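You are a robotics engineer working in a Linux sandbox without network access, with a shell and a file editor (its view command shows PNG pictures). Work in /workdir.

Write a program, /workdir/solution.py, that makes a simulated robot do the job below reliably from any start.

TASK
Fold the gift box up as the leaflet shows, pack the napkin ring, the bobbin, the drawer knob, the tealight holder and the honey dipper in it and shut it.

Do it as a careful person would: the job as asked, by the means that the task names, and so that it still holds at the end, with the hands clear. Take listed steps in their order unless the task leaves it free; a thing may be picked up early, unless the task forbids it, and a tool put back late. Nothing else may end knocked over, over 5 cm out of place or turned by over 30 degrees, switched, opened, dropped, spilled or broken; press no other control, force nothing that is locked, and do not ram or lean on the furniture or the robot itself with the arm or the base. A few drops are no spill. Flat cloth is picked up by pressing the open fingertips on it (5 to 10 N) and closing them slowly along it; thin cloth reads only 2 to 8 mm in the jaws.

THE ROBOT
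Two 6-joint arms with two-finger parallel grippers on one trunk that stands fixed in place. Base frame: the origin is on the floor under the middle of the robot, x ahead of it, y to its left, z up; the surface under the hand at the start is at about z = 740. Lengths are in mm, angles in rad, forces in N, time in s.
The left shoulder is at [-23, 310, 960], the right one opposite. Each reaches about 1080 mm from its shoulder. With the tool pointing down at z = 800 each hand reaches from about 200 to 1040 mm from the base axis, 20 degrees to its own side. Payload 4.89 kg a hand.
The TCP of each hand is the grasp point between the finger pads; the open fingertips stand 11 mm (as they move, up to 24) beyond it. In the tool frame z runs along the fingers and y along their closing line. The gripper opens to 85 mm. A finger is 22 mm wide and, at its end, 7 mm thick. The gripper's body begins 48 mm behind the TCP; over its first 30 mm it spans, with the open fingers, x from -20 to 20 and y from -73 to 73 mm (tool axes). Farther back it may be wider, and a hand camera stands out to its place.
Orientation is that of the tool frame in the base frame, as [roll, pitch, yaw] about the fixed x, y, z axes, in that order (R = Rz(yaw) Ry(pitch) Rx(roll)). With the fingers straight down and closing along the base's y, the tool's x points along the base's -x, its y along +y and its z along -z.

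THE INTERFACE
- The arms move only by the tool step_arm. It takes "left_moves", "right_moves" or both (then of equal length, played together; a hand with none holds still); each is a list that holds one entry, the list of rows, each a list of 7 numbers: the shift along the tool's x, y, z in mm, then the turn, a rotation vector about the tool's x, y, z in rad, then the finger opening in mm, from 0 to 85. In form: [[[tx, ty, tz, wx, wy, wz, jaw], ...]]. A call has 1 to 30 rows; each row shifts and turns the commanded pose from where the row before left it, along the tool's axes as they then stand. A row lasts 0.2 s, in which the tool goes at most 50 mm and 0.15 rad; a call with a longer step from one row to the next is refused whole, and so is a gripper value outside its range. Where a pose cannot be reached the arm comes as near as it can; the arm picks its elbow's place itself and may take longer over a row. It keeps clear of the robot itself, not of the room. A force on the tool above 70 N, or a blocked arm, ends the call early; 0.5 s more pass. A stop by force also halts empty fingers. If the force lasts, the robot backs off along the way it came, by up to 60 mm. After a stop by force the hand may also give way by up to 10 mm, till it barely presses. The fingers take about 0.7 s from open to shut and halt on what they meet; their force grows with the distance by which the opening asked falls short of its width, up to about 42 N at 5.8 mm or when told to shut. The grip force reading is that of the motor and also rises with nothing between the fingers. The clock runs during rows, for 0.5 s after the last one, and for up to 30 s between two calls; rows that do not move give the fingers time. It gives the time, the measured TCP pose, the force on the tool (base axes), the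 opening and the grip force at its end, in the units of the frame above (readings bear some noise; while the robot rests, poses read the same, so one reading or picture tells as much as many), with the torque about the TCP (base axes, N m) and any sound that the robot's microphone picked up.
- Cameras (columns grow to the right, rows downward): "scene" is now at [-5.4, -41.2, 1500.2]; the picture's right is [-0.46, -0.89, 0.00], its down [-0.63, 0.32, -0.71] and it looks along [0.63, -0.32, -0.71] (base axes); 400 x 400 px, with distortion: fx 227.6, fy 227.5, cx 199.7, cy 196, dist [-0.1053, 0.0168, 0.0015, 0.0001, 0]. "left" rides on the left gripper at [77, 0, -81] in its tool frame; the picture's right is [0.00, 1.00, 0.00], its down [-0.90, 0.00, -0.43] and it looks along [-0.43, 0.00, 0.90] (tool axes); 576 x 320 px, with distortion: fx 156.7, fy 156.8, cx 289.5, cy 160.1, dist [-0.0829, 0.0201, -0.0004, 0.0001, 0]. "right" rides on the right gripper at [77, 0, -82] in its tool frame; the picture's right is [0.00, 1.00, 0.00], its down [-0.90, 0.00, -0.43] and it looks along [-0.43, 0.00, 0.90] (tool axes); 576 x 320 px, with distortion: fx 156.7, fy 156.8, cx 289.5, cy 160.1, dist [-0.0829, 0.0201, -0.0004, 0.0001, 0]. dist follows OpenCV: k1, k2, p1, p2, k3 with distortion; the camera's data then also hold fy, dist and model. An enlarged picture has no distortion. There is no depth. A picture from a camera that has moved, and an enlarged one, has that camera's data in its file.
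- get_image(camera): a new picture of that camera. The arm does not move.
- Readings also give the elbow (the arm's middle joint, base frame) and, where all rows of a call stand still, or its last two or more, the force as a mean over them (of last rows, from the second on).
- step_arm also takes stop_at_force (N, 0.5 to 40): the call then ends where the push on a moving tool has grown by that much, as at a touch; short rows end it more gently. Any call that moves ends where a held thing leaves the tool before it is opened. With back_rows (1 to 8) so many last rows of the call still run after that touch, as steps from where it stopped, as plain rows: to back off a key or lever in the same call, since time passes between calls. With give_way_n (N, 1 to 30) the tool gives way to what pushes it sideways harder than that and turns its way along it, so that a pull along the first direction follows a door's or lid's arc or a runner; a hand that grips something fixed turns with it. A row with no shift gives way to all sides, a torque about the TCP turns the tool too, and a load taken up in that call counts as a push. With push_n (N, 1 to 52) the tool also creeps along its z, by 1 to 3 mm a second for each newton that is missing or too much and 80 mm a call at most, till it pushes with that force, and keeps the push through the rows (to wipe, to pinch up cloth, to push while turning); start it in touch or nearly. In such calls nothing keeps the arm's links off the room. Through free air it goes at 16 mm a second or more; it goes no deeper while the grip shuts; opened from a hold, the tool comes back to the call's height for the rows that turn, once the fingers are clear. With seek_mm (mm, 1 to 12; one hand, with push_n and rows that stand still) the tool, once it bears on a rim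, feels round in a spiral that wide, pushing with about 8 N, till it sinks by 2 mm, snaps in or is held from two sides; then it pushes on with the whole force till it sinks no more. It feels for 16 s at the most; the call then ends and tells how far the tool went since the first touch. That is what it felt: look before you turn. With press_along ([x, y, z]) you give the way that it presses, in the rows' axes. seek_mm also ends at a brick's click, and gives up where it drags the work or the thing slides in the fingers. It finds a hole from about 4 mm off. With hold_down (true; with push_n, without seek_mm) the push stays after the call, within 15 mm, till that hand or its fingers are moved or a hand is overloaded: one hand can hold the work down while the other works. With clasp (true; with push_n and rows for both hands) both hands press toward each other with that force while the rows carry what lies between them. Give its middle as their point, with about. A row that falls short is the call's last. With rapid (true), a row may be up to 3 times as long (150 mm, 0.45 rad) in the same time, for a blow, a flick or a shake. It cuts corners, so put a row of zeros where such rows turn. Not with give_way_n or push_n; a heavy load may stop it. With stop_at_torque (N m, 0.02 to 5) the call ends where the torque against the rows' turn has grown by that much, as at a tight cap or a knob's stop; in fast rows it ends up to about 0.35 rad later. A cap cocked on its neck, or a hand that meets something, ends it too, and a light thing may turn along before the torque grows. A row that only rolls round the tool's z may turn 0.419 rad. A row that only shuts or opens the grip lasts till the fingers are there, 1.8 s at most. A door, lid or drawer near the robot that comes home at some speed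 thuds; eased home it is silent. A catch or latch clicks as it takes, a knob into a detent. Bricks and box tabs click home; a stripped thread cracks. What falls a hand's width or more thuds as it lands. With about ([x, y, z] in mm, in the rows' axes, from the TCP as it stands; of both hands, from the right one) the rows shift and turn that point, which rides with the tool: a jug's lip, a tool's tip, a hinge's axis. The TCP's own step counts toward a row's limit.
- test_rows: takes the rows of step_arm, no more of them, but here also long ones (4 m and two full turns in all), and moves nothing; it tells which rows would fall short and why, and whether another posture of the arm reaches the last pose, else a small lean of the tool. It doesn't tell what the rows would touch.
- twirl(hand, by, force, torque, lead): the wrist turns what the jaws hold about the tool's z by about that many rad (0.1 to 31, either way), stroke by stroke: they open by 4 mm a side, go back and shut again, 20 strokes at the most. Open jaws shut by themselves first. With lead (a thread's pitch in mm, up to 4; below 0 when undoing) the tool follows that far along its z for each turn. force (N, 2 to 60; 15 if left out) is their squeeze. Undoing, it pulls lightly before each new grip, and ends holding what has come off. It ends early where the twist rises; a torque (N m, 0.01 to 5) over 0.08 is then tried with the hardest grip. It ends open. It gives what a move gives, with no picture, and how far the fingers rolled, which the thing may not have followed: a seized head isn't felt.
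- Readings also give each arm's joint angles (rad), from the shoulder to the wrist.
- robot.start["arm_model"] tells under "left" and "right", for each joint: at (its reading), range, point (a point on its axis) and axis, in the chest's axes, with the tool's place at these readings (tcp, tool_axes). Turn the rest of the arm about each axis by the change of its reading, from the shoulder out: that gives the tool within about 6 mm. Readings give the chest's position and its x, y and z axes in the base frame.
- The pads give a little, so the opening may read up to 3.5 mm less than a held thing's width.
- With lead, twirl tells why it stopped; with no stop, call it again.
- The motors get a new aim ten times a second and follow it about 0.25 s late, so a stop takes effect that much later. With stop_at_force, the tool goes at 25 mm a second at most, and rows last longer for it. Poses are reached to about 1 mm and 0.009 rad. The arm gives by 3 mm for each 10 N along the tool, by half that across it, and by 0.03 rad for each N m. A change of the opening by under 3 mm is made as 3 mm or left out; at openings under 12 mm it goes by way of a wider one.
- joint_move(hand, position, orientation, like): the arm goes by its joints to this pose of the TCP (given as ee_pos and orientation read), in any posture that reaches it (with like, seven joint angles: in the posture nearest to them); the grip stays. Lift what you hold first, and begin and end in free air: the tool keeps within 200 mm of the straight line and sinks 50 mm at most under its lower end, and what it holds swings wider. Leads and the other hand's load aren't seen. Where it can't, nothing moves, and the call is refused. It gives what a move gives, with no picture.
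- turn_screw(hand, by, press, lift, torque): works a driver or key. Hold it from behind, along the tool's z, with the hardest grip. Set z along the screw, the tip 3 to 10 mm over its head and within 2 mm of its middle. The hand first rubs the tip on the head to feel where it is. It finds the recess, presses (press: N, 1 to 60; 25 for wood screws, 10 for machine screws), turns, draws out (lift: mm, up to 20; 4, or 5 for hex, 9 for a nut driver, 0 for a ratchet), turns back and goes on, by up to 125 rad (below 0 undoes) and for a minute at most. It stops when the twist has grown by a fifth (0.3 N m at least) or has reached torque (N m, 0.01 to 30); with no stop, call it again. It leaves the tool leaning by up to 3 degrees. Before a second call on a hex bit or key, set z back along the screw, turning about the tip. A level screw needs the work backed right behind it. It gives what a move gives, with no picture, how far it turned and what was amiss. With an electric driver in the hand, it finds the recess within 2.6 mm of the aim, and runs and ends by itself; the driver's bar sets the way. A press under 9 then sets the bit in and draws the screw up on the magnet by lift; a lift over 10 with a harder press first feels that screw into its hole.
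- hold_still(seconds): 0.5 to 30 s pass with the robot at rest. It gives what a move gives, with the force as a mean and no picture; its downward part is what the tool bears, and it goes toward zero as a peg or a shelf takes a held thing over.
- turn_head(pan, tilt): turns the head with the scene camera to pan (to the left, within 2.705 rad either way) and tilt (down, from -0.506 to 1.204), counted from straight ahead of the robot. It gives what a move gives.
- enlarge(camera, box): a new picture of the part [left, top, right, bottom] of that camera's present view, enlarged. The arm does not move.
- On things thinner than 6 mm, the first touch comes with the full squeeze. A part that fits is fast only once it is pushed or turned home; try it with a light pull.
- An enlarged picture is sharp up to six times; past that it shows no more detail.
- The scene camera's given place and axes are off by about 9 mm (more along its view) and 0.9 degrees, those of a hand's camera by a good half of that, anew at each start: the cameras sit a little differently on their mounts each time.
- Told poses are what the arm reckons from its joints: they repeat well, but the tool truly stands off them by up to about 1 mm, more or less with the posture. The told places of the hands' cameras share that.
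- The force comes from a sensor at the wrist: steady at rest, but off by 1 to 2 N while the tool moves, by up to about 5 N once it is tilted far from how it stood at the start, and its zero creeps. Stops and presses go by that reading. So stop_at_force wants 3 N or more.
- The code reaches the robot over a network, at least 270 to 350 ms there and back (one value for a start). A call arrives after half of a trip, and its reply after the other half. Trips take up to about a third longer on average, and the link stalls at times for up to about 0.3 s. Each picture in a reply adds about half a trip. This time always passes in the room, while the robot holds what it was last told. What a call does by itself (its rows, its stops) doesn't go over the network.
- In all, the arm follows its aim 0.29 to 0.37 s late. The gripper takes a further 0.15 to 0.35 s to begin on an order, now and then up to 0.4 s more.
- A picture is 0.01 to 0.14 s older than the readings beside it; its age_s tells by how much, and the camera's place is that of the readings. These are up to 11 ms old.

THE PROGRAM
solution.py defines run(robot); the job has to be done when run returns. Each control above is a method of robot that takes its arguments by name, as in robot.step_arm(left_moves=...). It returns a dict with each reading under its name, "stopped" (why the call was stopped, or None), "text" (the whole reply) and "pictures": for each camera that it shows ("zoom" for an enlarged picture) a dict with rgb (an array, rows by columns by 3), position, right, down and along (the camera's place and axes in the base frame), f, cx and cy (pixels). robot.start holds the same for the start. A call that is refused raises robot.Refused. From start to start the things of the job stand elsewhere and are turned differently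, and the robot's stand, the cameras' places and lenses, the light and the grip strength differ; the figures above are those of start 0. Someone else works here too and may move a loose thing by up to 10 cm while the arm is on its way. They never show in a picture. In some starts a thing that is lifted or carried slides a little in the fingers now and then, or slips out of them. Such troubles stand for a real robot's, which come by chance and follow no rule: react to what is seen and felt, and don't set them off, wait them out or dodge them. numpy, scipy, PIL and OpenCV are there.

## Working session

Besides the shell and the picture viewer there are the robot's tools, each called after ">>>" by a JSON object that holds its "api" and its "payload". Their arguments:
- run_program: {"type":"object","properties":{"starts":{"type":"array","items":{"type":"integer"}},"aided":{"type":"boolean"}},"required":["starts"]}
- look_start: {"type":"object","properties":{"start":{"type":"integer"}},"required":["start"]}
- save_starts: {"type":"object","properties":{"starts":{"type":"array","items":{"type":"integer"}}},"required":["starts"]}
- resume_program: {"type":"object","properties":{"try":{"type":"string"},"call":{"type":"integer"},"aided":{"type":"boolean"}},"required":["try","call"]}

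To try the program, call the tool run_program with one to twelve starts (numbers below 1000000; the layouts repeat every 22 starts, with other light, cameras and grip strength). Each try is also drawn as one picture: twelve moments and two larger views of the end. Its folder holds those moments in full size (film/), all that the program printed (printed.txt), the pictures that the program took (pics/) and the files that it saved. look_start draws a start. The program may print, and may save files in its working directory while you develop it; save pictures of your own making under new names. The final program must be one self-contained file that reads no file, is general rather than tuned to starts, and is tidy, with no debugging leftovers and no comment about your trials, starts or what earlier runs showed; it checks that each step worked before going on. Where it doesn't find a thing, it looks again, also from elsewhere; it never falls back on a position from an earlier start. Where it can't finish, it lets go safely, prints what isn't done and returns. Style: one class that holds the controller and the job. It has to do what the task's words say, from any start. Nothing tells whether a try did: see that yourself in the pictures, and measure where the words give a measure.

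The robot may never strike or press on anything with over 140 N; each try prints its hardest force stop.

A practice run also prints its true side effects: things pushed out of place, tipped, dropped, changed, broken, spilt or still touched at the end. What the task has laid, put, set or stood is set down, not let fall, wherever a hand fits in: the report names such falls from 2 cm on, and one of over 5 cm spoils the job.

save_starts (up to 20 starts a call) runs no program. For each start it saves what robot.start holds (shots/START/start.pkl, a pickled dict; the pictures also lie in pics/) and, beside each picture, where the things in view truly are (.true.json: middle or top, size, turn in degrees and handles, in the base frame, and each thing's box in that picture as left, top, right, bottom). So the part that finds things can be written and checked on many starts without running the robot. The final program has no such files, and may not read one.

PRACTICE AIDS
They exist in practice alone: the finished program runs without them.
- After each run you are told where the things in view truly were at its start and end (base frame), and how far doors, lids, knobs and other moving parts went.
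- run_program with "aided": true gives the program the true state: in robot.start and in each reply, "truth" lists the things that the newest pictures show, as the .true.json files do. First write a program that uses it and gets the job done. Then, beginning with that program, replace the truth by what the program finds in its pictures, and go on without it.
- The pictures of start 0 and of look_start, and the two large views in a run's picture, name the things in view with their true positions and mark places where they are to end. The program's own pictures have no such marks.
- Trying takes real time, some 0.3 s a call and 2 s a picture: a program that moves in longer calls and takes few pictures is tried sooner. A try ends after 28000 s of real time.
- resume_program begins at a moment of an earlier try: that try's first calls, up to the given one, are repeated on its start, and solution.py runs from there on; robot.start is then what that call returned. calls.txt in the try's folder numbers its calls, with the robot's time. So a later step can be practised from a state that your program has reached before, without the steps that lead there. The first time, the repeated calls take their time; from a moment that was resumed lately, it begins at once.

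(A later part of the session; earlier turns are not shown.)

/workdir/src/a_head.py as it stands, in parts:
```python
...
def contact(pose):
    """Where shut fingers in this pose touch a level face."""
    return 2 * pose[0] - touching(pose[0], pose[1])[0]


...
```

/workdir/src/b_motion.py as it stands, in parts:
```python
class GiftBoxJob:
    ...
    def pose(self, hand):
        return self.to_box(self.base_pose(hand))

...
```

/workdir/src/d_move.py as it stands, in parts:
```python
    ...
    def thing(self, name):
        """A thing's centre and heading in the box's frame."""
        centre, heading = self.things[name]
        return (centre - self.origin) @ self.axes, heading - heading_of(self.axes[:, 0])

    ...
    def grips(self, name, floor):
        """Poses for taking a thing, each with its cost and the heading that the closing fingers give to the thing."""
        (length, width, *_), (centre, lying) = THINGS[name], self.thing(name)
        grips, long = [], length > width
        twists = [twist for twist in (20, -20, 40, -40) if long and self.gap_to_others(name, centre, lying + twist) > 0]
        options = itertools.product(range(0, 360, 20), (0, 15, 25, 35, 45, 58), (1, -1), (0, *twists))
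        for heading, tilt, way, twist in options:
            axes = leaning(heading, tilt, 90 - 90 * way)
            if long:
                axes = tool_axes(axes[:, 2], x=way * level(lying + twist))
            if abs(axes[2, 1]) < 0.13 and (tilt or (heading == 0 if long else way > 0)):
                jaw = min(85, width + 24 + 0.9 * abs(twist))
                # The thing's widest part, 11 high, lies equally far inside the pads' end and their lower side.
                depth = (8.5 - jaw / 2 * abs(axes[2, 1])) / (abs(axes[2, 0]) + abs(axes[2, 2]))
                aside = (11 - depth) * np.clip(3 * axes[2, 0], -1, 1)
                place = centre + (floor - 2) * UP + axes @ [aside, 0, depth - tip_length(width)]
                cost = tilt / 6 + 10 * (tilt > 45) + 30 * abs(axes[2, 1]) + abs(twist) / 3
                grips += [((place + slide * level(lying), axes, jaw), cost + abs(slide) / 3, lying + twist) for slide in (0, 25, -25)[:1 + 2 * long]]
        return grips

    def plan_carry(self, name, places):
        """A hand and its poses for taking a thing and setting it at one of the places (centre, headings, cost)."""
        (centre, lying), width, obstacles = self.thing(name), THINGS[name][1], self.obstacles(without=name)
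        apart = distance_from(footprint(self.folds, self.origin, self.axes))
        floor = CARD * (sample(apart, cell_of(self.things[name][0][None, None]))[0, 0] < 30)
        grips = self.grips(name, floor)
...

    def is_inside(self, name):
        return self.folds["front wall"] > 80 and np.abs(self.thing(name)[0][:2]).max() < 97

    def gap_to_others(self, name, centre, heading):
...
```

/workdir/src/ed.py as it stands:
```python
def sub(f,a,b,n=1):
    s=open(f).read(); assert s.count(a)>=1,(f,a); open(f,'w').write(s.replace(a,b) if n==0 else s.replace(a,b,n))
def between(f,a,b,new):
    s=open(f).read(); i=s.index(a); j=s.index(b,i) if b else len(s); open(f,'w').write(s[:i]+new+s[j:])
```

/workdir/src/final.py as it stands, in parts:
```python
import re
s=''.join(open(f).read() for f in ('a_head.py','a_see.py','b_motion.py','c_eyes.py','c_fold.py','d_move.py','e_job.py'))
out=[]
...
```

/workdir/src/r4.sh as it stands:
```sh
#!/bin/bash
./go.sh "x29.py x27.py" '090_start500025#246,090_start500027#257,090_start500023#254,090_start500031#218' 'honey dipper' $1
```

```bash
cd /workdir/src; cat b_motion.py
```

```text
class GiftBoxJob:
    """The controller of both arms, what it knows of the table, and the job."""

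    def __init__(self, robot):
        self.robot = robot
        self.reading = robot.start
        self.origin, self.axes = TABLE * UP, np.eye(3)
        self.folds = dict.fromkeys(PANELS, 0.0)
        self.aim = {hand: self.base_pose(hand) for hand in HANDS}
        self.holder = None    # the hand that presses the box down
        self.loads = {}    # capsules, in tool axes, around what the hands carry
        self.mounts = {camera: np.zeros(6) for camera in (*HANDS, "scene")}
        self.edge, self.top, self.clutter = None, None, None
        self.things, self.last_seen = {}, {}    # where the things lie, and where those that are sought were last
        self.fallen = set()    # the things that have slipped out of the fingers
        self.clicks = 0
        self.settled, self.trusting = None, False
        self.rocked = False    # whether the base may be up in the air, after the lid was held flat
        self.whim, self.dice = 0, np.random.default_rng(0)    # after a failure the choice of postures is varied

    # ----- readings and moves -----

    def to_base(self, pose):
        return self.origin + self.axes @ pose[0], self.axes @ pose[1], pose[2]

    def to_box(self, pose):
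        return (pose[0] - self.origin) @ self.axes, self.axes.T @ pose[1], pose[2]

    def relocate(self, origin, axes):
        """Takes this as the box's place, and moves the things that lie in it along."""
        inside = {name: self.thing(name) for name in self.things if self.is_inside(name)}
        self.origin, self.axes = origin, axes
        for name, place in inside.items():
            self.note_thing(name, *place)

    def base_pose(self, hand):
        axes = Rotation.from_euler("xyz", self.reading[hand + "_orientation"]).as_matrix()
        return np.array(self.reading[hand + "_ee_pos"]), axes, float(np.clip(self.reading[hand + "_opening"], 0, 85))

    def pose(self, hand):
        return self.to_box(self.base_pose(hand))

    def aimed(self, hand):
        return self.to_box(self.aim[hand])

    def force(self, hand):
        return self.reading[hand + "_wrist_force"] @ self.axes

    def joints(self, hand, poses=None):
        return joints_for(hand, [self.to_base(pose) for pose in poses or [self.pose(hand)]])

    def resync(self, hand):
        self.aim[hand] = (*self.base_pose(hand)[:2], self.aim[hand][2])

    def call(self, control, **arguments):
        reply = getattr(self.robot, control)(**arguments)
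        if "left_ee_pos" in reply:
            self.reading = reply
            for hand in HANDS:    # rows are relative, so the aim must follow an unloaded hand that is off its course
                if np.linalg.norm(self.base_pose(hand)[0] - self.aim[hand][0]) > 6 > np.linalg.norm(self.force(hand)):
                    if hand != self.holder and 'push_n' not in arguments and not reply.get('stopped'): self.S('ADRIFT %s %s' % (hand, self.pose(hand)[0] - self.aimed(hand)[0]))
                    self.resync(hand)
        self.clicks += reply["text"].count("click")
        return reply

    def play(self, paths, **options):
        """Sends one row for each pose of each hand's path; returns why the robot stopped, if it did."""
        length = max(map(len, paths.values()))
        paths = {hand: path + path[-1:] * (length - len(path)) for hand, path in paths.items()}
        if self.holder in paths:
            self.holder = None
        first = 0
        while first < length:
            moves = {}
            for hand, path in paths.items():
                rows = []
                for pose in map(self.to_base, path[first:first + 30]):
                    place, axes, _ = self.aim[hand]
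                    twist = Rotation.from_matrix(axes.T @ pose[1]).as_rotvec()
                    rows.append([float(v) for v in (*(pose[0] - place) @ axes, *twist, pose[2])])
                    self.aim[hand] = pose
                moves[hand + "_moves"] = [rows]
            reply = self.call("step_arm", **moves, **options)
            stop = reply["stopped"] or ""
            short = re.search(r"row (\d+): [^;]*; short by ([\d.]+) mm and ([\d.]+) rad", reply["text"])
            if not stop and not short:
                first += 30
                continue
            for hand in paths:
                self.resync(hand)
            if "passed its limit" in stop or "blocked" in stop:
                raise Trouble("a hand ran into something")
            if short and (float(short[2]) > 15 or float(short[3]) > 0.12):
                raise OutOfReach("a hand could not reach its place")
            if "left the tool" in stop and not options.get("rapid"):
                first += int(re.search(r"row (\d+)", stop)[1]) - 1
            elif short and "force" not in stop:
                first = 1 + min(range(first + int(short[1]) - 1, min(first + 30, length)),
                                key=lambda k: sum(np.linalg.norm(path[k][0] - self.pose(hand)[0]) for hand, path in paths.items()))
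            else:
                return stop
            for hand, path in paths.items():
                lead = between(self.aimed(hand), path[first:first + 1], 12)[:-1]
                if lead:
                    self.play({hand: lead})
        return None

    def stroke(self, hand, *legs, **options):
        """Moves a hand along legs, each the longest row and then the poses to go through."""
        path = [self.aimed(hand)]
        for step, *poses in legs:
            path += between(path[-1], poses, step)
        return self.play({hand: path[1:]}, **options)

    # ----- keeping clear -----

    def slope(self):
        """The angle at which the open lid stands, seen from the back wall's crease."""
        return self.folds["back wall"] + 0.75 * self.folds["lid"]

    def lid_held_flat(self):
        """The folds while a hand presses the lid to the table, which rocks the base up."""
        return {"base": self.slope(), "back wall": self.slope(), "lid": 0}

    def obstacles(self, *states, without=None):
        """Capsules around the things and along raised panels' edges, as they stand or in other states of the folds."""
        ends = [np.zeros((2, 3))]
        for state in states or [{}] + [self.lid_held_flat()] * self.rocked:
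            frames = panel_frames({**self.folds, **state})
            for name in PANELS:
                corners = outline_of(name, frames)
                if corners[:, 2].max() > 8:
                    corners = corners @ self.axes.T + self.origin
                    ends += list(np.stack([corners, np.roll(corners, 1, 0)], 1))
                    if name == "lid":
                        ends += [corners[[0, 2]], corners[[1, 3]]]
        capsules = [(edge, 2) for edge in np.unique(np.round(ends), axis=0)]
        capsules += [capsule_of(name, *place) for name, place in self.things.items() if name != without]
        return np.array([c[0] for c in capsules]), np.array([c[1] for c in capsules])

    def room(self, q, ends, obstacles=None):
        """How far each posture stays from joint stops, the arm itself, its stand, the table and what is on it."""
        high = ends[..., 2] - self.origin[2]
        stand = np.maximum(ends[..., 0] - 160, ends[..., 2] - 797) - RADII[:, None]
        table = high if self.edge is None else np.clip(self.edge[1] - 10 - ends @ self.edge[0], high, high + 25)
        rooms = [400 * np.minimum(q - JOINT_LOW, JOINT_HIGH - q).min(1), 100 * q[:, 2] ** 2 - 3,
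                 stand[:, 3:].min((1, 2)), (table - RADII[:, None])[:, :FINGERS - 2].min((1, 2)),
                 gaps(ends[:, 6:11], RADII[6:11], ends[:, [0, 1, 3]], RADII[[0, 1, 3]])]
        if self.clutter is not None:
            away = sample(self.clutter, cell_of(np.nan_to_num(ends)).reshape(len(q), -1, 2), 500).reshape(high.shape)
            apart = np.maximum(0.87 * away + 0.5 * np.maximum(high - 30, 0), high - 330)
            rooms.append((apart - RADII[:, None]).min((1, 2)))
        if obstacles is not None:
            rooms.append(gaps(ends[:, 1:], RADII[1:], *obstacles))
        return np.nan_to_num(np.min(rooms, 0), nan=-99)

    def postures(self, hand, poses, obstacles=None):
        """Joint angles, shape and room of an arm for each pose."""
        q = self.joints(hand, poses)
        shapes = arm_shape(hand, q, [pose[2] for pose in poses])[2]
        return q, shapes, self.room(q, shapes, obstacles)

    def workable(self, hand, ways, obstacles=None):
        """For each way (a list of poses) that a hand can follow: its index, shapes, room and travel to its start."""
        if not ways:
            return []
        found, now = [], self.joints(hand)[0]
        q, shapes, rooms = self.postures(hand, [pose for way in ways for pose in way], obstacles)
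        for index, rows in enumerate(np.split(np.arange(len(q)), np.cumsum([len(way) for way in ways])[:-1])):
            if rooms[rows].min() > 0 and np.abs(np.diff(q[rows], axis=0)).max(initial=0) < 2:
                effort = np.abs(q[rows[0]] - now).max() + self.whim * self.dice.random()
                found.append((index, shapes[rows], rooms[rows].min(), effort))
        return found

    def choose(self, ways, costs):
        """The hand and the way of working alone that leave the most room for the least cost and travel."""
        scores, obstacles = [], self.obstacles()
        for hand in HANDS:
            clear = {index: room for index, _, room, _ in self.workable(hand, [way[:2] for way in ways], obstacles)}
            scores += [(min(room, clear[index], 24) - effort - costs[index], hand, index)
                       for index, _, room, effort in self.workable(hand, ways) if index in clear]
        if not scores:
            raise Trouble("neither hand can work there")
        return max(scores)[1:]

    def is_free(self, courses, standing, jaws, obstacles, margin=34):
        """Whether the hands can follow these courses at the same time while the rest stand as given."""
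        length = max(map(len, courses.values()))
        shapes, least = {}, []
        for hand in HANDS:
            q = np.vstack([standing[hand], *courses.get(hand, [])])
            q = np.column_stack([np.interp(np.arange(0, length + 0.1, 1 / 3), range(len(q)), c) for c in q.T])
            tcp, axes, shapes[hand] = arm_shape(hand, q, jaws[hand])
            if hand in courses:
                rooms = [self.room(q, shapes[hand], obstacles), shapes[hand][:, FINGERS:, 0, 2].min(1) - TABLE - 45]
                if hand in self.loads:
                    ends, radius = self.loads[hand]
                    ends = tcp[:, None] + ends @ axes.transpose(0, 2, 1)
                    rooms += [ends[..., 2].min(1) - radius - TABLE - 45, gaps(ends[:, None], np.array([radius + 6]), *obstacles)]
                least.append((np.min(rooms, 0), min(14, 0.7 * margin)))
        least.append((gaps(shapes["left"], RADII, shapes["right"], RADII), margin))
        return all(room.min() >= min(wanted, room[0] - 2, room[-1] - 2) for room, wanted in least)

    def route(self, hand, standing, goal, jaws, obstacles, margin):
        """A free course for one hand: straight, by way of one other posture, or backing off at both ends."""
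        start = standing[hand]
        middle = (start + goal) / 2
        ways = [[start, goal]]
        detours = [np.array([pan, -back, 0.3 * back, -0.7 * back, 0, 0]) for back in (0.2, 0.45, 0.8) for pan in (0, -0.3, -0.7, 0.3)]
        ways += [[start, np.r_[(middle + detour)[:5], blend[5]], goal] for detour in detours for blend in (middle, start, goal)]
        backs = [np.array([pan, -back, 1.6 * back, 0.6 * back, 0, 0]) for back in (0.15, 0.4) for pan in (0, -0.25)] + detours[:4]
        ways += [way for back in backs for way in ([start, goal + back, goal], [start, start + back, goal], [start, start + back, goal + back, goal])]
        for way in ways:
            course = joint_course(hand, way)
            if self.is_free({hand: course}, standing, jaws, obstacles, margin):
                return course
        return None

    def resting(self, hand):
        """A pose high on the hand's own side, out of the other hand's way."""
        return self.to_box((np.array([400, -560.0 * SIDE[hand], 1130]), tool_axes(-UP, y=Y), self.aim[hand][2]))

    def travel(self, goals):
        """Takes hands through free air to their goal poses, together where they can."""
        if self.holder in goals:
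            self.let_go()
        obstacles = self.obstacles()
        jaws = {hand: max(self.aim[hand][2], goals.get(hand, self.aim[hand])[2]) for hand in HANDS}
        start = {hand: self.joints(hand)[0] for hand in HANDS}
        ends = {hand: self.joints(hand, [pose])[0] for hand, pose in goals.items()}
        if any(np.isnan(q).any() for q in ends.values()):
            raise Trouble("a place is out of reach")
        stages = [{hand: joint_course(hand, [start[hand], q]) for hand, q in ends.items()}]
        if not self.is_free(stages[0], start, jaws, obstacles) or self.meet({**start, **ends}, jaws):
            orders = [[(hand, ends[hand]) for hand in order] for order in itertools.permutations(ends)]
            for hand in HANDS:
                if hand != self.holder and OTHER[hand] in ends:
                    aside = (hand, self.joints(hand, [self.resting(hand)])[0])
                    orders.append([aside, (OTHER[hand], ends[OTHER[hand]])] + [(hand, ends.get(hand))] * (hand in ends))
            for margin, order in itertools.product((34, 12), orders):
                standing, stages = dict(start), []
                for hand, q in order:
                    course = self.route(hand, standing, q, jaws, obstacles, margin)
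                    standing[hand] = q
                    if course is None or self.meet(standing, jaws):
                        break
                    stages.append({hand: course})
                else:
                    break
            else:
                raise Trouble("there is no free way for the arms")
        for stage in stages:
            paths = {}
            for hand, course in stage.items():
                tcp, axes, _ = arm_shape(hand, np.vstack([course, course[-1]]))
                paths[hand] = [self.to_box((*pose, goals.get(hand, self.aim[hand])[2])) for pose in zip(tcp, axes)]
            stop = self.play(paths, rapid=True)
            if stop:
                raise Trouble("a move was stopped: " + stop)
            for hand in stage:
                if np.linalg.norm(self.base_pose(hand)[0] - self.aim[hand][0]) > 2:
                    self.S('TRAVELOFF %s %s' % (hand, self.pose(hand)[0] - self.aimed(hand)[0]))
                    self.resync(hand)

    @staticmethod
    def meet(standing, jaws):
        left, right = (arm_shape(hand, standing[hand], jaws[hand])[2] for hand in HANDS)
        return gaps(left, RADII, right, RADII)[0] < 0

    # ----- one hand holds, the other works -----

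    def clear_of(self, pose):
        """The pose lifted clear of the box's walls and, beyond them, of the sloping lid."""
        return hover(pose, 85 + np.clip(contact(pose)[1] - 101.7, 0, 280) * sin(min(self.slope(), 40)))

    def let_go(self):
        """Lifts the hands that are down at the box, the holding one last."""
        for hand in sorted(HANDS, key=lambda hand: hand == self.holder):
            if self.clear_of(self.pose(hand))[0][2] > self.pose(hand)[0][2] + 15:
                self.resync(hand)
                pose = self.aimed(hand)
                lifted = with_lid(hover(pose, 85), self.slope()) if hand == self.holder else self.clear_of(pose)
                with contextlib.suppress(OutOfReach):
                    self.stroke(hand, (30, lifted))
                self.resync(hand)

    def lower(self, hand, *poses):
        """Takes a hand down gently through poses in which it should touch nothing."""
        if self.stroke(hand, (5, *poses), stop_at_force=8):
            raise Trouble("something is in a hand's way")

    def press(self, hand, force):
        """Has a hand press down and go on pressing."""
        along = [float(v) for v in -UP @ self.aim[hand][1]]
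        for _ in range(3):
            self.play({hand: [self.aimed(hand)] * 4}, push_n=force, hold_down=True, press_along=along)
            self.resync(hand)
            self.holder = hand
            if self.force(hand)[2] > 0.5 * force - 3:
                return
        raise Trouble("the holding hand found nothing to press on")

    def plan(self, ways, costs, spots, sweeps):
        """Chooses a hand, a way for it to work (a list of poses) and a pose for the other hand to hold the box in."""
        best, obstacles, wide = (0, None), self.obstacles(*sweeps), RADII + np.maximum(SLACK, 0)
        holds = [touching(np.array([*spot, CARD]), axes) for spot in spots for axes in HOLDING]
        for hand in HANDS:
            works, other = self.workable(hand, ways), OTHER[hand]
            q, shape, room = self.postures(other, holds)
            _, above, room_above = self.postures(other, [with_lid(hover(pose, 85), self.slope()) for pose in holds])
            keep = np.flatnonzero(np.minimum(room, room_above) > 0)
            if not works or not len(keep):
                continue
            room = np.min([room[keep], room_above[keep], gaps(shape[keep], RADII + SLACK, *obstacles), gaps(above[keep], RADII, *self.obstacles())], 0)
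            effort = np.abs(q[keep] - self.joints(other)).max(1) + self.whim * self.dice.random(len(keep))
            for index, work, work_room, work_effort in works:
                worth = 100 - effort - work_effort - costs[index]
                hopeful = np.flatnonzero((room > 0) & (worth + np.minimum(room, min(work_room, 24)) > best[0] + 0.5))
                if not len(hopeful):
                    continue
                apart = np.minimum(gaps(shape[keep[hopeful], None], wide, work[None], wide).min(1),
                                   gaps(above[keep[hopeful]], RADII, work[:1], RADII))
                least = np.minimum(np.minimum(room[hopeful], apart - 6), min(work_room, 24))
                score = np.where(least > 0, worth[hopeful] + least, 0)
                if score.max() > best[0]:
                    best = (score.max(), (hand, index, holds[keep[hopeful[score.argmax()]]]))
                    self.note = least[score.argmax()]
        if best[1] is None:
            raise Trouble("the two hands find no room to work together")
        return best[1]

    def set_up(self, way, options, spots, force, sweeps=(), cost=lambda option: 0):
        """Puts one hand down on the box and the other at the start of way(option); returns that hand and option."""
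        ways = [way(option) for option in options]
        hand, index, hold = self.plan(ways, [cost(option) for option in options], spots, sweeps)
        self.travel({hand: ways[index][0], OTHER[hand]: with_lid(hover(hold, 85), self.slope())})
        self.check_place()
        self.rocked = spots is LID_SPOTS
        self.lower(OTHER[hand], *[with_lid(shifted(hold, 5 * UP), angle) for angle in np.linspace(self.slope(), 0, 4)])
        self.press(OTHER[hand], force)
        self.S('held')
        return hand, options[index]
```

```bash
cd /workdir/src; cat a_head.py
```

```text
"""Folds a mailer box from its flat blank, packs five wooden things in it and shuts it.

Lengths are in mm. The box's frame has its origin under the middle of the base, x toward the right
side (away from the robot), y toward the lid and z up. A pose is (TCP, tool axes, opening).
"""
import contextlib
import functools
import itertools
import re

import cv2
import numpy as np
from scipy.optimize import linear_sum_assignment
from scipy.spatial.transform import Rotation

HANDS = ("left", "right")
OTHER = {"left": "right", "right": "left"}
SIDE = {"left": -1, "right": 1}
X, Y, UP = np.eye(3)
JOINT_LOW = np.array([-2.967, -1.658, 0.035, -1.152, 0.3, -3.054])
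JOINT_HIGH = np.array([2.967, 1.955, 2.77, 4.765, 2.85, 3.054])
TIP = 23.8      # from the TCP to the end of the shut fingers
CARD = 3.0
TABLE = 740.0
CAMERA, SIGHT = np.array([77, 0, -81]), np.array([-0.1, 0, 0.995])    # a hand's camera and the middle of its clear view
FRAMING = {"left": [60, 0, 516, 253], "right": [60, 0, 516, 253], "scene": [20, 20, 380, 380]}
# Each hand's views of the flat blank: where along it, from how far, which way, and the way of the picture's width.
SURVEY = ((90, 400, (0, 0, -1), (0, 1, 0)), (-120, 330, (0, 0, -1), (0, -1, 0)), (100, 230, (0.5, 0, -1), (0, -1, 0)))
# Where to look for the things: from the workplace inward and along the table's edge.
SEARCH = ((100, -330), (0, 0), (220, -330), (0, -450), (0, 330), (250, 0), (-100, -330))


def mirrored(outline):
    return [(-x, y) for x, y in outline]


def symmetric(half):
    return half + mirrored(half)[::-1]


# The blank: for each panel its parent, a point of its crease, the way it lies from there, and its outline.
FRONT_EAR = [(100.2, -98), (100.2, -158.3), (132.6, -158.3), (142.7, -139), (142.7, -98)]
BACK_EAR = [(100.2, 98), (100.2, 154), (132.6, 154), (142.7, 134.5), (142.7, 98)]
WALL = [(96.5, -98), (144.6, -98), (144.6, 98), (96.5, 98)]
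WING = [(92, 156), (107, 162.5), (121, 177), (132.2, 199.5), (132.2, 321.5), (92, 336.5)]
PANELS = {
    "base": (None, (0, 101.7), (0, -1), symmetric([(96.5, -101.7), (96.5, 101.7)])),
    "right side": ("base", (96.5, 0), (1, 0), WALL),
    "left side": ("base", (-96.5, 0), (-1, 0), mirrored(WALL)),
    "right front ear": ("right side", (120, -98), (0, -1), FRONT_EAR),
    "left front ear": ("left side", (-120, -98), (0, -1), mirrored(FRONT_EAR)),
    "right back ear": ("right side", (120, 98), (0, 1), BACK_EAR),
    "left back ear": ("left side", (-120, 98), (0, 1), mirrored(BACK_EAR)),
    "front wall": ("base", (0, -101.7), (0, -1), symmetric([(96.5, -101.7), (96.5, -149.5)])),
    "wall top": ("front wall", (0, -149.5), (0, -1), symmetric([(93.5, -149.5), (93.5, -156.2)])),
    "inner wall": ("wall top", (0, -156.2), (0, -1), symmetric([(93.5, -156.2), (91.4, -202.8)])),
    "back wall": ("base", (0, 101.7), (0, 1), symmetric([(96.5, 101.7), (96.5, 149.6)])),
    "lid": ("back wall", (0, 149.6), (0, 1), symmetric([(92, 149.6), (92, 342.6)])),
    "right lid wing": ("lid", (92, 250), (1, 0), WING),
    "left lid wing": ("lid", (-92, 250), (-1, 0), mirrored(WING)),
    "lid flap": ("lid", (0, 342.6), (0, 1), symmetric([(87, 342.6), (76.5, 383)])),
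}
# The folds in their order: how far each is bent, for how many seconds, and the least angle at which it has to rest.
FOLDS = {"right side": (176, 10, 82), "left side": (176, 10, 82),
         "right front ear": (145, 0, 55), "left front ear": (145, 0, 55),
         "right back ear": (162, 0, 55), "left back ear": (162, 0, 55),
         "front wall": (140, 4, 82), "back wall": (94, 3, 27),
         "right lid wing": (180, 1, 90), "lid flap": (135, 0, 52), "left lid wing": (180, 1, 90)}
# The things to pack, in that order: length, width, brightness and warmth of colour, and the place for each in the box.
THINGS = {"honey dipper": (123, 23, 310, 0.19), "tealight holder": (55, 55, 350, 0.18),
          "napkin ring": (44, 44, 235, 0.26), "bobbin": (33, 33, 450, 0.11), "drawer knob": (34, 34, 215, 0.12)}
SLOTS = {"honey dipper": (0, 64), "tealight holder": (-42, 10), "napkin ring": (42, 12),
         "bobbin": (-28, -46), "drawer knob": (36, -44)}
# Pivots along the blank, each with the point of its right edge to push on while that is flat and once it is raised.
SWINGS = {286: ((142.7, -120), (102, -75)), 360: ((144.6, -60), (102, -60)), -100: ((132.2, 300), (97, 300))}
# Where the holding hand may press, by the part of the box.
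BASE_SPOTS = list(itertools.product((-50, -20, 20, 50), (-70, -25, 25, 70)))
REAR_SPOTS = list(itertools.product((-40, 0, 40), (20, 50, 75)))
FRONT_SPOTS = list(itertools.product((-40, 0, 40), (-45, -15)))
LID_SPOTS = list(itertools.product((-50, -20, 20, 50), (185, 225, 265, 305)))


class Trouble(Exception):
    """A step could not be done."""


class Astray(Trouble):
    """The box does not seem to be where it was."""


class OutOfReach(Trouble):
    """A hand fell short of its place."""


def unit(v):
    v = np.asarray(v, float)
    return v / np.linalg.norm(v, axis=-1, keepdims=True)


def sin(degrees):
    return np.sin(np.radians(degrees))


def cos(degrees):
    return np.cos(np.radians(degrees))


def level(heading):
    return np.array([cos(heading), sin(heading), 0])


def heading_of(v):
    return np.degrees(np.arctan2(v[1], v[0]))


def wrapped(degrees):
    return (degrees + 180) % 360 - 180


def turn(axis, degrees):
    return Rotation.from_rotvec(np.asarray(axis, float) * np.radians(degrees)).as_matrix()


def tool_axes(z, x=None, y=None):
    """Tool axes with the fingers along z, and x or y as near as can be to the one given."""
    z = unit(z)
    x = unit(np.cross(y, z)) if x is None else unit(x - z * (x @ z))
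    return np.column_stack([x, np.cross(z, x), z])


def leaning(heading, tilt, spin=0):
    """Tool axes for a hand that leans toward a heading; at spin 0 its camera is on top."""
    toward = level(heading)
    return tool_axes(-cos(tilt) * UP - sin(tilt) * toward, x=sin(tilt) * UP - cos(tilt) * toward) @ turn(UP, spin)


def tip_length(jaw):
    return np.interp(jaw, [0, 20, 40, 60, 72, 85], [TIP, 24.1, 22.7, 18.9, 15.5, 10.8])


def touching(point, axes, way=-UP):
    """The pose in which the shut fingers' foremost edge, seen along way, is at the point."""
    corner = axes @ (np.clip(5 * way @ axes, -1, 1) * [11, 7, 0] + [0, 0, TIP])
    return point - corner, axes, 0


def contact(pose):
    """Where shut fingers in this pose touch a level face."""
    return 2 * pose[0] - touching(pose[0], pose[1])[0]


def shifted(pose, shift):
    return (pose[0] + shift, *pose[1:])


def hover(pose, height=75):
    """The pose lifted until the fingertips are that high over the table."""
    place, axes, jaw = pose
    tip = place[2] + tip_length(jaw) * axes[2, 2] - 11 * abs(axes[2, 0]) - (7 + jaw / 2) * abs(axes[2, 1])
    return shifted(pose, max(0, height - tip) * UP)


def with_lid(pose, angle):
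    """A pose over the flat lid, moved along with the point under it as the lid rises by that angle."""
    return shifted(pose, max(0, contact(pose)[1] - 101.7) * (sin(angle) * UP + (cos(angle) - 1) * Y))


def crease_of(name, folds=None, along=0):
    """A point of a panel's crease, the way the panel lies when unfolded and the way it folds to."""
    parent, point, way, _ = PANELS[name]
    rotation, shift = panel_frames(folds or {})[parent]
    point = np.array([*point + along * np.abs(way[::-1]), CARD / 2])
    return rotation @ point + shift, rotation @ [*way, 0], rotation @ UP


def pushing(crease, radius, angles, axes):
    """Poses in which shut fingers bear on a panel's outer face as it stands at these angles."""
    point, out, up = crease
    normals = [cos(a) * up - sin(a) * out for a in angles]
    return [touching(point + radius * (cos(a) * out + sin(a) * up) - CARD / 2 * normal, axes, normal)
            for a, normal in zip(angles, normals)]


def beside(crease, axes, far, high):
    """The pose of upright shut fingers whose inner lower edge is so far out from a crease and so high."""
    return crease[0] + crease[1] * (far + 11) + UP * (high + TIP), axes, 0


def astride(crease, way, far, high, lean, jaw):
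    """The pose in which the outer fingertip is so far out from the front wall's crease and so high."""
    point, out, _ = crease
    across, along = UP * sin(lean) - out * cos(lean), -out * sin(lean) - UP * cos(lean)
    place = point + out * far + UP * high + across * jaw / 2 - along * tip_length(jaw)
    return place, tool_axes(along, y=way * across), jaw


def nipping(crease, way, inside, high, lean):
    """The pose in which the outer finger holds the front wall upright and the inner fingertip is at that place."""
    jaw = (inside + 1) / cos(lean) if lean > 0 else (inside + 1) * cos(lean) + (high - 48.5) * sin(lean)
    return astride(crease, way, jaw * cos(lean) - inside, high - jaw * sin(lean), lean, jaw)


def rolled(crease, way, angle):
    """The nipping pose in which the inner wall is rolled over by that angle."""
    inside, high = 6.7 + 36 * sin(angle) - 1.5 * cos(angle), 48.5 + 36 * cos(angle) + 1.5 * sin(angle)
    return nipping(crease, way, inside, high, np.interp(angle, [70, 150], [40, -10]))


def between(start, poses, step):
    """The poses with others between them, so that no row is longer than step."""
    path = []
    for pose in poses:
        twist = Rotation.from_matrix(start[1].T @ pose[1]).as_rotvec()
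        rows = max(1, int(np.ceil(max(np.linalg.norm(pose[0] - start[0]) / step, np.linalg.norm(twist) / 0.14))))
        for k in np.arange(1, rows + 1) / rows:
            axes = start[1] @ Rotation.from_rotvec(k * twist).as_matrix()
            path.append((start[0] + k * (pose[0] - start[0]), axes, pose[2]))
        start = pose
    return path


def panel_frames(folds):
    """For each panel the turn and shift that take it from the flat blank to its place in the box's frame."""
    frames = {None: (np.eye(3), np.zeros(3))}
    for name, (parent, crease, way, _) in PANELS.items():
        rotation, shift = frames[parent]
        own = turn([way[1], -way[0], 0], folds.get(name, 0))
        crease = np.array([*crease, CARD / 2])
        frames[name] = rotation @ own, shift + rotation @ (crease - own @ crease)
    return frames


def outline_of(name, frames, height=CARD / 2):
    rotation, shift = frames[name]
    return np.array([(x, y, height) for x, y in PANELS[name][3]]) @ rotation.T + shift


def shoulder(hand):
    return np.array([60.0, -420.0 * SIDE[hand], 960.0])


def joints_for(hand, poses):
    """Joint angles with the elbow up for each pose; NaN where it is out of reach."""
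    side = SIDE[hand]
    place, axes = np.array([p[0] for p in poses]), np.array([p[1] for p in poses])
    along = axes[:, :, 2]
    wrist = place - 242 * along - shoulder(hand)
    with np.errstate(invalid="ignore"):
        pan = np.arctan2(wrist[:, 1], wrist[:, 0]) - np.arcsin(134 * side / np.hypot(wrist[:, 0], wrist[:, 1]))
        out = np.outer(np.cos(pan), X) + np.outer(np.sin(pan), Y)
        across = np.cross(UP, out)
        link = unit(np.cross(along, across))
        far, high = ((wrist - 100 * link) * out).sum(1), (wrist - 100 * link)[:, 2]
        elbow = np.arccos((far ** 2 + high ** 2 - 425 ** 2 - 392 ** 2) / (2 * 425 * 392))
    lift = np.arctan2(far, high) - np.arctan2(392 * np.sin(elbow), 425 + 392 * np.cos(elbow))
    pitch = (lift + elbow + np.arctan2(link[:, 2], (link * out).sum(1)) + 1.3) % (2 * np.pi) - 1.3
    yaw = np.arccos(np.clip(side * (along * across).sum(1), -1, 1))
    roll = side * np.arctan2((link * axes[:, :, 1]).sum(1), -(link * axes[:, :, 0]).sum(1))
    return np.column_stack([side * pan, lift, elbow, pitch, yaw, roll])


RADII = np.array([60, 50, 55, 38, 40, 40, 40, 40, 27, 24, 19, 16, 16, 11, 11], float)
SLACK = np.repeat([10, -8], [5, 10])    # added to the radii against a moving panel, which may swing wider than planned
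FINGERS = 13    # where the fingers begin among an arm's capsules


def arm_shape(hand, q, jaw=0):
    """TCP, tool axes and the ends of the capsules that enclose the arm, for each row of joint angles."""
    side, q = SIDE[hand], np.atleast_2d(q)[:, :, None]
    out = np.cos(side * q[:, 0]) * X + np.sin(side * q[:, 0]) * Y
    across = side * np.cross(UP, out)
    upper, fore = (np.sin(a) * out + np.cos(a) * UP for a in (q[:, 1], q[:, 1] + q[:, 2]))
    pitch = q[:, 3] - q[:, 1] - q[:, 2]
    link = np.cos(pitch) * out + np.sin(pitch) * UP
    z = np.cos(q[:, 4]) * across + np.sin(q[:, 4]) * (np.sin(pitch) * out - np.cos(pitch) * UP)
    x = side * np.cross(link, z) * np.sin(q[:, 5]) - link * np.cos(q[:, 5])
    y = np.cross(z, x)
    root = shoulder(hand) + 138 * across
    elbow = root - 131 * across + 425 * upper
    first = elbow + 392 * fore
    second = first + 127 * across
    wrist = second + 100 * link
    tcp = wrist + 242 * z
    half, tip = np.reshape(jaw, (-1, 1)) / 2, np.reshape(tip_length(jaw), (-1, 1))

    def at(a, b, c):
        return tcp + a * x + b * y + c * z
    ends = [(root - 100 * across, root + 20 * across), (root, root + 400 * upper),
            (elbow + 20 * across, elbow + 140 * across), (elbow, first), (first - 20 * across, second),
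            (second - 10 * link, wrist + 10 * link), (wrist - 20 * z, wrist + 100 * z),
            (at(0, 0, -142), at(0, 0, -88)), (at(45, 0, -108), at(81, 0, -99)),
            (at(-38, -12, -106), at(-38, 12, -106)), (at(0, -47, -66), at(0, 47, -66))]
    ends += [(at(0, k * (half + 14), tip - 47), at(0, k * (48 + half / 4), -62)) for k in (-1, 1)]
    ends += [(at(0, k * (half + 1), tip - 10), at(0, k * (half + 6), tip - 40)) for k in (-1, 1)]
    return tcp, np.stack([x, y, z], -1), np.array(ends).transpose(2, 0, 1, 3)


def gaps(ends, radii, others, other_radii):
    """Least gap between two sets of capsules, (..., n, 2, 3) and (..., m, 2, 3)."""
    a, b = ends[..., :, None, :, :], others[..., None, :, :, :]
    u, v, w = a[..., 1, :] - a[..., 0, :], b[..., 1, :] - b[..., 0, :], a[..., 0, :] - b[..., 0, :]
    uu, vv, uv, uw, vw = (np.einsum("...i,...i", p, q) for p, q in ((u, u), (v, v), (u, v), (u, w), (v, w)))
    s = np.clip((uv * vw - uw * vv) / (uu * vv - uv * uv + 1e-3), 0, 1)
    t = np.clip((uv * s + vw) / (vv + 1e-6), 0, 1)
    s = np.clip((uv * t - uw) / (uu + 1e-6), 0, 1)
    apart = np.linalg.norm(w + u * s[..., None] - v * t[..., None], axis=-1)
    return (apart - radii[:, None] - other_radii).min((-1, -2))




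def joint_course(hand, stops):
    """Joint angles, row by row, through joint-space stops, easing in and out of each leg."""
    rows = []
    for a, b in zip(stops, stops[1:]):
        tcp, axes, _ = arm_shape(hand, np.linspace(a, b, 9))
        twist = Rotation.from_matrix(axes[:-1].transpose(0, 2, 1) @ axes[1:]).magnitude().max()
        span = 8 * max(np.linalg.norm(np.diff(tcp, axis=0), axis=1).max() / 100, twist / 0.42)
        count = int(np.ceil(max(1.25 * span, np.sqrt(4 * span), 1)))
        speed = np.minimum(1, 5 * np.minimum(np.arange(count) + 0.5, np.arange(count)[::-1] + 0.5) / count)
        rows += list(a + np.outer(np.cumsum(speed) / speed.sum(), b - a))
    return np.array(rows)


LOOKING = [leaning(*angles) for angles in itertools.product(range(0, 360, 30), (0, 15, 30, 45, 60), range(0, 360, 45))]
HOLDING = [leaning(*angles) for angles in itertools.product(range(0, 360, 20), (25, 35, 45), (0, 35, -35, 90, -90, 180))]
```

```bash
cd /workdir/src; cat c_eyes.py
```

```text
    # ----- seeing -----

    def look(self, camera):
        """A picture with its camera's place, and the part of it that the arms leave clear."""
        picture = self.call("enlarge", camera=camera, box=FRAMING[camera])["pictures"]["zoom"]
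        view = {"camera": camera, "rgb": cv2.GaussianBlur(picture["rgb"].astype(np.float32), (0, 0), 0.7),
                "place": np.array(picture["position"]), "f": picture["f"], "centre": np.array([picture["cx"], picture["cy"]]),
                "axes": np.column_stack([picture[key] for key in ("right", "down", "along")])}
        solids = []
        for hand in HANDS:
            ends = arm_shape(hand, self.joints(hand), self.aim[hand][2] and self.reading[hand + "_opening"])[2][0]
            first = FINGERS - 2 if hand == camera else 0
            solids += [(pair[:, None] + (radius + 4) * AROUND).reshape(-1, 3) for pair, radius in zip(ends[first:], RADII[first:])]
        view["clear"] = 1 - shadow(view, self.mounts[camera], solids)
        return view

    def view_of(self, target, distance, sight=-UP, wide=None, hands=HANDS):
        """Takes a hand to where its camera sees target, as nearly as can be along sight, and looks."""
        poses = [(target - distance * axes @ SIGHT - axes @ CAMERA, axes, 85) for axes in LOOKING]
        costs = np.array([np.degrees(np.arccos(min(1, pose[1] @ SIGHT @ unit(sight)))) / 5 for pose in poses])
        costs += 0 if wide is None else np.array([4 - 4 * pose[1][:, 1] @ wide for pose in poses])
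        found, obstacles = [], self.obstacles()
        for hand in hands:
            q, shapes, room = self.postures(hand, poses, obstacles)
            room = np.minimum(room, shapes[:, FINGERS:, 0, 2].min(1) - self.origin[2] - 50)
            effort = np.abs(q - self.joints(hand)).max(1)
            found += [(costs[k] + effort[k], hand, k) for k in np.flatnonzero(room > 18)]
        for _, hand, k in sorted(found)[:6]:
            try:
                self.travel({hand: poses[k], OTHER[hand]: self.resting(OTHER[hand])})
                return self.look(hand)
            except Trouble:
                continue
        return None

    def frames(self, folds=None, origin=None, axes=None):
        """The panels' turns and shifts into the base frame."""
        origin, axes = (self.origin, self.axes) if origin is None else (origin, axes)
        return {name: (axes @ rotation, origin + axes @ shift) for name, (rotation, shift) in panel_frames(folds or self.folds).items()}

    def fit_box(self, views, loose=(), calibrate=False):
        """Fits the box's place and loose folds to its outline in the views; keeps them if the outline bears them out.

        Returns the share of the outline that agrees, or 0.
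        """
        names = [name for name in PANELS if name in loose or abs(self.folds[name]) > 4 or name == "lid" and self.slope() > 10]
        cameras = sorted({view["camera"] for view in views})
        spread = np.r_[40, 40, 8, [8 if name in loose else 2.5 for name in names],
                       np.tile(np.repeat([5, 0.01] if calibrate else [1.3, 0.002], 3), len(cameras))]
        panels, points, _ = rim_points()

        def state(x):
            x = x * spread
            folds = {**self.folds, **{name: self.folds[name] + change for name, change in zip(names, x[3:])}}
            mounts = {**self.mounts, **{c: self.mounts[c] + change for c, change in zip(cameras, x[3 + len(names):].reshape(-1, 6))}}
            return folds, self.origin + [*x[:2], 0], turn(UP, x[2]) @ self.axes, mounts

        def misses(x):
            *box, mounts = state(x)
            frames = self.frames(*box)
            return np.concatenate([
                ((project(view, mounts[view["camera"]], placed(frames, panels[k], points[k])) - edge) * normals).sum(1)
                for view, (k, normals, edge, _) in zip(views, matches)])
        x = np.zeros(len(spread))
        for reach in (14, 8, 4, 3):
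            *box, mounts = state(x)
            matches = [match_outline(view, mounts[view["camera"]], self.frames(*box), reach) for view in views]
            miss = misses(x)
            slopes = np.column_stack([(misses(x + step) - miss) / 1e-3 for step in 1e-3 * np.eye(len(x))])
            for _ in range(5):
                weights = 0.3 / (1 + (miss / (0.25 * reach)) ** 2)
                certainty = slopes.T @ (slopes * weights[:, None]) + np.eye(len(x))
                step = np.linalg.solve(certainty, slopes.T @ (weights * miss) + x)
                x, miss = x - step, miss - slopes @ step
        doubt = spread * np.sqrt(np.diag(np.linalg.inv(certainty)))
        rim = placed(self.frames(*state(x)[:3]), panels, points)
        allowed = [np.maximum(1.3, 1.8 * view["f"] / np.linalg.norm(rim[m[0]] - view["place"], axis=1)) for view, m in zip(views, matches)]
        close = np.abs(miss) < np.concatenate(allowed)
        agreed = [part.sum() for part in np.split(close, np.cumsum([len(m[0]) for m in matches])[:-1])]
        self.note = (list(zip(agreed, [m[3] for m in matches])), doubt[:3], [doubt[3 + names.index(n)] for n in loose])
        belied = any(count < 0.55 * m[3] - 12 for count, m in zip(agreed, matches))
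        if belied or sum(agreed) < 50 or (doubt[:3] > [3, 3, 0.8]).any():
            return 0
        folds, *place, mounts = state(x)
        self.relocate(*place)
        self.folds.update({name: folds[name] for name in loose})
        if calibrate:
            self.mounts = mounts
        return sum(agreed) / sum(m[3] for m in matches)

    def seek_box(self, views, span):
        """Finds the box afresh in the views, turned by up to span either way."""
        for step in (4, 2):
            headings = heading_of(self.axes[:, 0]) + np.arange(-span, span + 1, step)
            share, origin, heading = search_box(views, self.mounts, self.folds, self.origin, headings)
            if share < 0.25:
                return False
            self.relocate(origin, turn(UP, heading))
            span = 4
        return True

    def corners(self):
        return outline_of("base", panel_frames({})) @ self.axes.T + self.origin

    def shift_from(self, corners):
        return np.linalg.norm(self.corners() - corners, axis=1).max()

    def check_place(self):
        """Makes sure that the hands' cameras show the box where it is thought to be."""
        place, before = (self.origin, self.axes), self.corners()
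        there = self.trusting or self.fit_box([self.look(hand) for hand in HANDS]) and self.shift_from(before) < 8
        self.relocate(*place)
        self.trusting = False
        if not there:
            raise Astray("the box is not where it was")

    def inspect(self, guesses=(), y=80, first_sight=-UP):
        """Looks at the box, that far along it, for its place and the angles of the panels that are guessed."""
        self.let_go()
        self.folds.update(guesses)
        sloping = bool(10 < self.slope() < 70)
        y, loose = min(y, 170), {*guesses, *("back wall", "lid") * (sloping or "lid" in guesses)}
        sights = (first_sight, 300), (-UP, 400), (Y - 2 * UP, 380), (X - 2 * UP, 440), (-Y - 2 * UP, 380)
        for sight, distance in sights:
            view = self.view_of(y * Y, distance + max(60 * (not guesses), 80 * sloping), sight, Y)
            if view and self.rocked and self.scan_folds(view, "base")["base"] > 0.5 * self.slope():
                self.press_base()
                continue
            self.rocked &= not view
            for afresh in (False, True) * bool(view):
                self.folds.update(guesses)
                if afresh and not self.seek_box([view], 40):
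                    break
                if self.fit_folds(view, guesses, loose):
                    return
        raise Trouble("the box is not to be seen")

    def fit_folds(self, view, guessed, loose):
        """Fits the box from the guessed angles and from a scan's; keeps the scan's unless they agree clearly less."""
        share = self.fit_box([view], loose)
        if not guessed:
            return share
        folds, place = dict(self.folds), (self.origin, self.axes)
        for name in guessed:
            self.folds.update(self.scan_folds(view, *["back wall"] * (name == "lid"), name))
        scanned = self.fit_box([view], loose)
        if share > max(0.8, scanned + 0.06):
            self.folds = folds
            self.relocate(*place)
            return share
        return scanned

    def scan_folds(self, view, *names):
        """The angles at which panels best cover the card in a picture; an ear over flat card shows by its shade."""
        mount, light, name = self.mounts[view["camera"]], view["rgb"].sum(-1), names[-1]
        card = np.clip((warmth(view["rgb"]) - 0.06) * 30, -1, 1) * view["clear"] * (light > 60)
        flat = [solid for other, solid in zip(PANELS, panel_solids(self.frames())) if other != name and np.ptp(solid[:, 2]) < 12]
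        dark = np.clip((0.88 - light / cv2.morphologyEx(light + 1, cv2.MORPH_CLOSE, np.ones((25, 25)))) * 12, -1, 1)
        dark *= view["clear"] * shadow(view, mount, flat) * ("ear" in name)

        def score(folds):
            solids = panel_solids(self.frames({**self.folds, **folds}))
            own = shadow(view, mount, [solids[list(PANELS).index(name)]])
            cover = (shadow(view, mount, solids) * card).sum() + (own * dark).sum()
            return cover - 0.5 * abs(folds[name] - self.folds[name])
        angles = range(-72 if "ear" in name else 0, 130, 3) if len(names) == 1 else range(0, 97, 6)
        return max((dict(zip(names, choice)) for choice in itertools.product(angles, repeat=len(names))), key=score)

    def survey(self):
        """Finds the blank, learns from it how the cameras sit, and maps the table."""
        self.origin = 700 * X + TABLE * UP
        for pan in (None, 0.0, 0.7, -0.7):
            if pan is not None:
                self.travel({hand: self.resting(hand) for hand in HANDS})
                self.call("turn_head", pan=pan, tilt=0.75)
            glances = [self.look(camera) for camera in ("scene", *HANDS)]
            if not self.seek_box(glances, 180):
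                continue
            views = []
            for hand, (y, distance, sight, wide) in itertools.product(HANDS, SURVEY):
                views.append(self.view_of(y * Y, distance, np.array(sight), np.array(wide), [hand]))
            views = [view for view in views if view] + [self.look("scene")]
            if self.seek_box(views, 40) and self.fit_box(views, calibrate=True):
                self.map_table(views)
                along = np.cross(UP, self.edge[0])
                for far in (330, 560):    # the table where the lid will lie, and behind it
                    target = (self.workplace() + far * along + 40 * self.edge[0] - self.origin) @ self.axes
                    views += [view for view in [self.view_of(target, 400, wide=along @ self.axes)] if view]
                self.map_table(views)
                return self.find_things(THINGS, views)
        raise Trouble("the blank is not to be seen")

    def map_table(self, views):
        """Maps the table's front edge, its free top, and how far each place is from other things that stand on it."""
        apart = distance_from(footprint(self.folds, self.origin, self.axes))
        looks = bare_table([overhead(view, self.mounts[view["camera"]], self.origin[2]) for view in views], (apart > 20) & (apart < 150))
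        bare = np.nansum(looks, 0) > 0.45 * np.isfinite(looks).sum(0)
        bare = cv2.morphologyEx(bare.astype(np.uint8), cv2.MORPH_OPEN, disc(10))
        labels = cv2.connectedComponents(bare | (apart < 16))[1]
        top = labels == labels[apart == 0][0]
        self.edge = normal, offset = strongest_edge(looks, (apart < 25) | (apart > 400) | (distance_from(top) > 20), np.arange(-80, 80, 0.5))
        depth, along = GRID @ normal[:2] - offset, GRID @ np.cross(UP, normal)[:2]
        beyond = (depth < 8) | (along < np.percentile(along[top & (depth > 30)], 1) + 8)
        free = cv2.morphologyEx((top | beyond).astype(np.uint8), cv2.MORPH_CLOSE, disc(45))
        self.top = (free > 0) & ~beyond
        self.clutter = distance_from(1 - free) - distance_from(free)

    def spot_things(self, names, views, area):
        """The patches of wood in an area that the other things do not account for."""
        known = [capsule_of(name, *place) for name, place in self.things.items() if name not in names]
        return wooden_things(views, self.mounts, self.frames(), self.origin[2] + 13, area, known)

    def find_things(self, names, views=()):
        """Looks into the box and over the table until each of these things is found, not far from where it was."""
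        def cost(name, patch):
            expected, spread = (self.last_seen[name], 200) if name in self.last_seen else (self.workplace(), 900)
            return unlikeness(name, patch) + np.linalg.norm(patch["centre"] - expected) / spread
        self.last_seen.update({name: self.things.pop(name)[0] for name in names if name in self.things})
        views, targets = list(views), [self.last_seen[name] for name in names if name in self.last_seen]
        if self.folds["front wall"] > 80:
            views.append(self.peer())
        normal, along = self.edge[0], np.cross(UP, self.edge[0])
        targets += [self.workplace() + inward * normal + aside * along for inward, aside in SEARCH]
        for count, target in enumerate(targets):
            views += [view for view in [self.view_of((target - self.origin) @ self.axes * [1, 1, 0], 360)] if view]
            patches = self.spot_things(names, views, distance_from(self.top) < 20)
            costs = np.array([[cost(name, patch) for patch in patches] for name in names])
            rows, columns = linear_sum_assignment(costs)
            self.note = costs[rows, columns]; self.S('things %s' % self.note)
            if len(rows) == len(names) and costs[rows, columns].max() < 2 + 0.22 * count:
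                self.things.update({name: (patches[k]["centre"], patches[k]["heading"]) for name, k in zip(names, columns)})
                return
        raise Trouble("not all the things are to be seen")

    def refind(self, name, views, reach=45):
        """Takes a thing's place from close views; returns how far it was from where it was thought to be."""
        centre, heading = self.things[name]
        near = np.linalg.norm(GRID - centre[:2], axis=-1) < reach + THINGS[name][0] / 2 + 12
        patches = self.spot_things([name], views, near)
        costs = [unlikeness(name, patch) + np.linalg.norm(patch["centre"] - centre) / reach for patch in patches]
        self.note = costs
        if min(costs, default=9) > 3:
            return np.inf
        patch = patches[np.argmin(costs)]
        self.things[name] = patch["centre"], patch["heading"]
        now, before = capsule_of(name, *self.things[name])[0], capsule_of(name, centre, heading)[0]
        return np.linalg.norm(now[:, None] - before, axis=-1).min(1).max()
```

```bash
cd /workdir/src; mkdir -p old/pre_straddle; cp *.py old/pre_straddle/; PYTHONPATH=. python3 - <<'E'
from ed import *
sub('d_move.py','''for slide in (0, 25, -25)[:1 + 2 * long]]
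        return grips
''','''for slide in (0, 25, -25)[:1 + 2 * long]]
        return [grip for grip in grips if not self.straddles_wall(grip[0])]

    def straddles_wall(self, pose):
        """Whether the fingers would close on one of the box's walls."""
        first, second = (contact(pose) + side * (pose[2] / 2 + 3) * pose[1][:, 1] for side in (-1, 1))
        return self.is_within_walls(first) != self.is_within_walls(second)
''')
sub('d_move.py','''    def is_inside(self, name):
        return self.folds["front wall"] > 80 and np.abs(self.thing(name)[0][:2]).max() < 97
''','''    def is_within_walls(self, point):
        return self.folds["front wall"] > 80 and np.abs(point[:2]).max() < 97

    def is_inside(self, name):
        return self.is_within_walls(self.thing(name)[0])
''')
E
./r4.sh
```

```text
resume 090_start500025 call 246 t 673
resume 090_start500027 call 257 t 705
resume 090_start500023 call 254 t 703
resume 090_start500031 call 218 t 590
```

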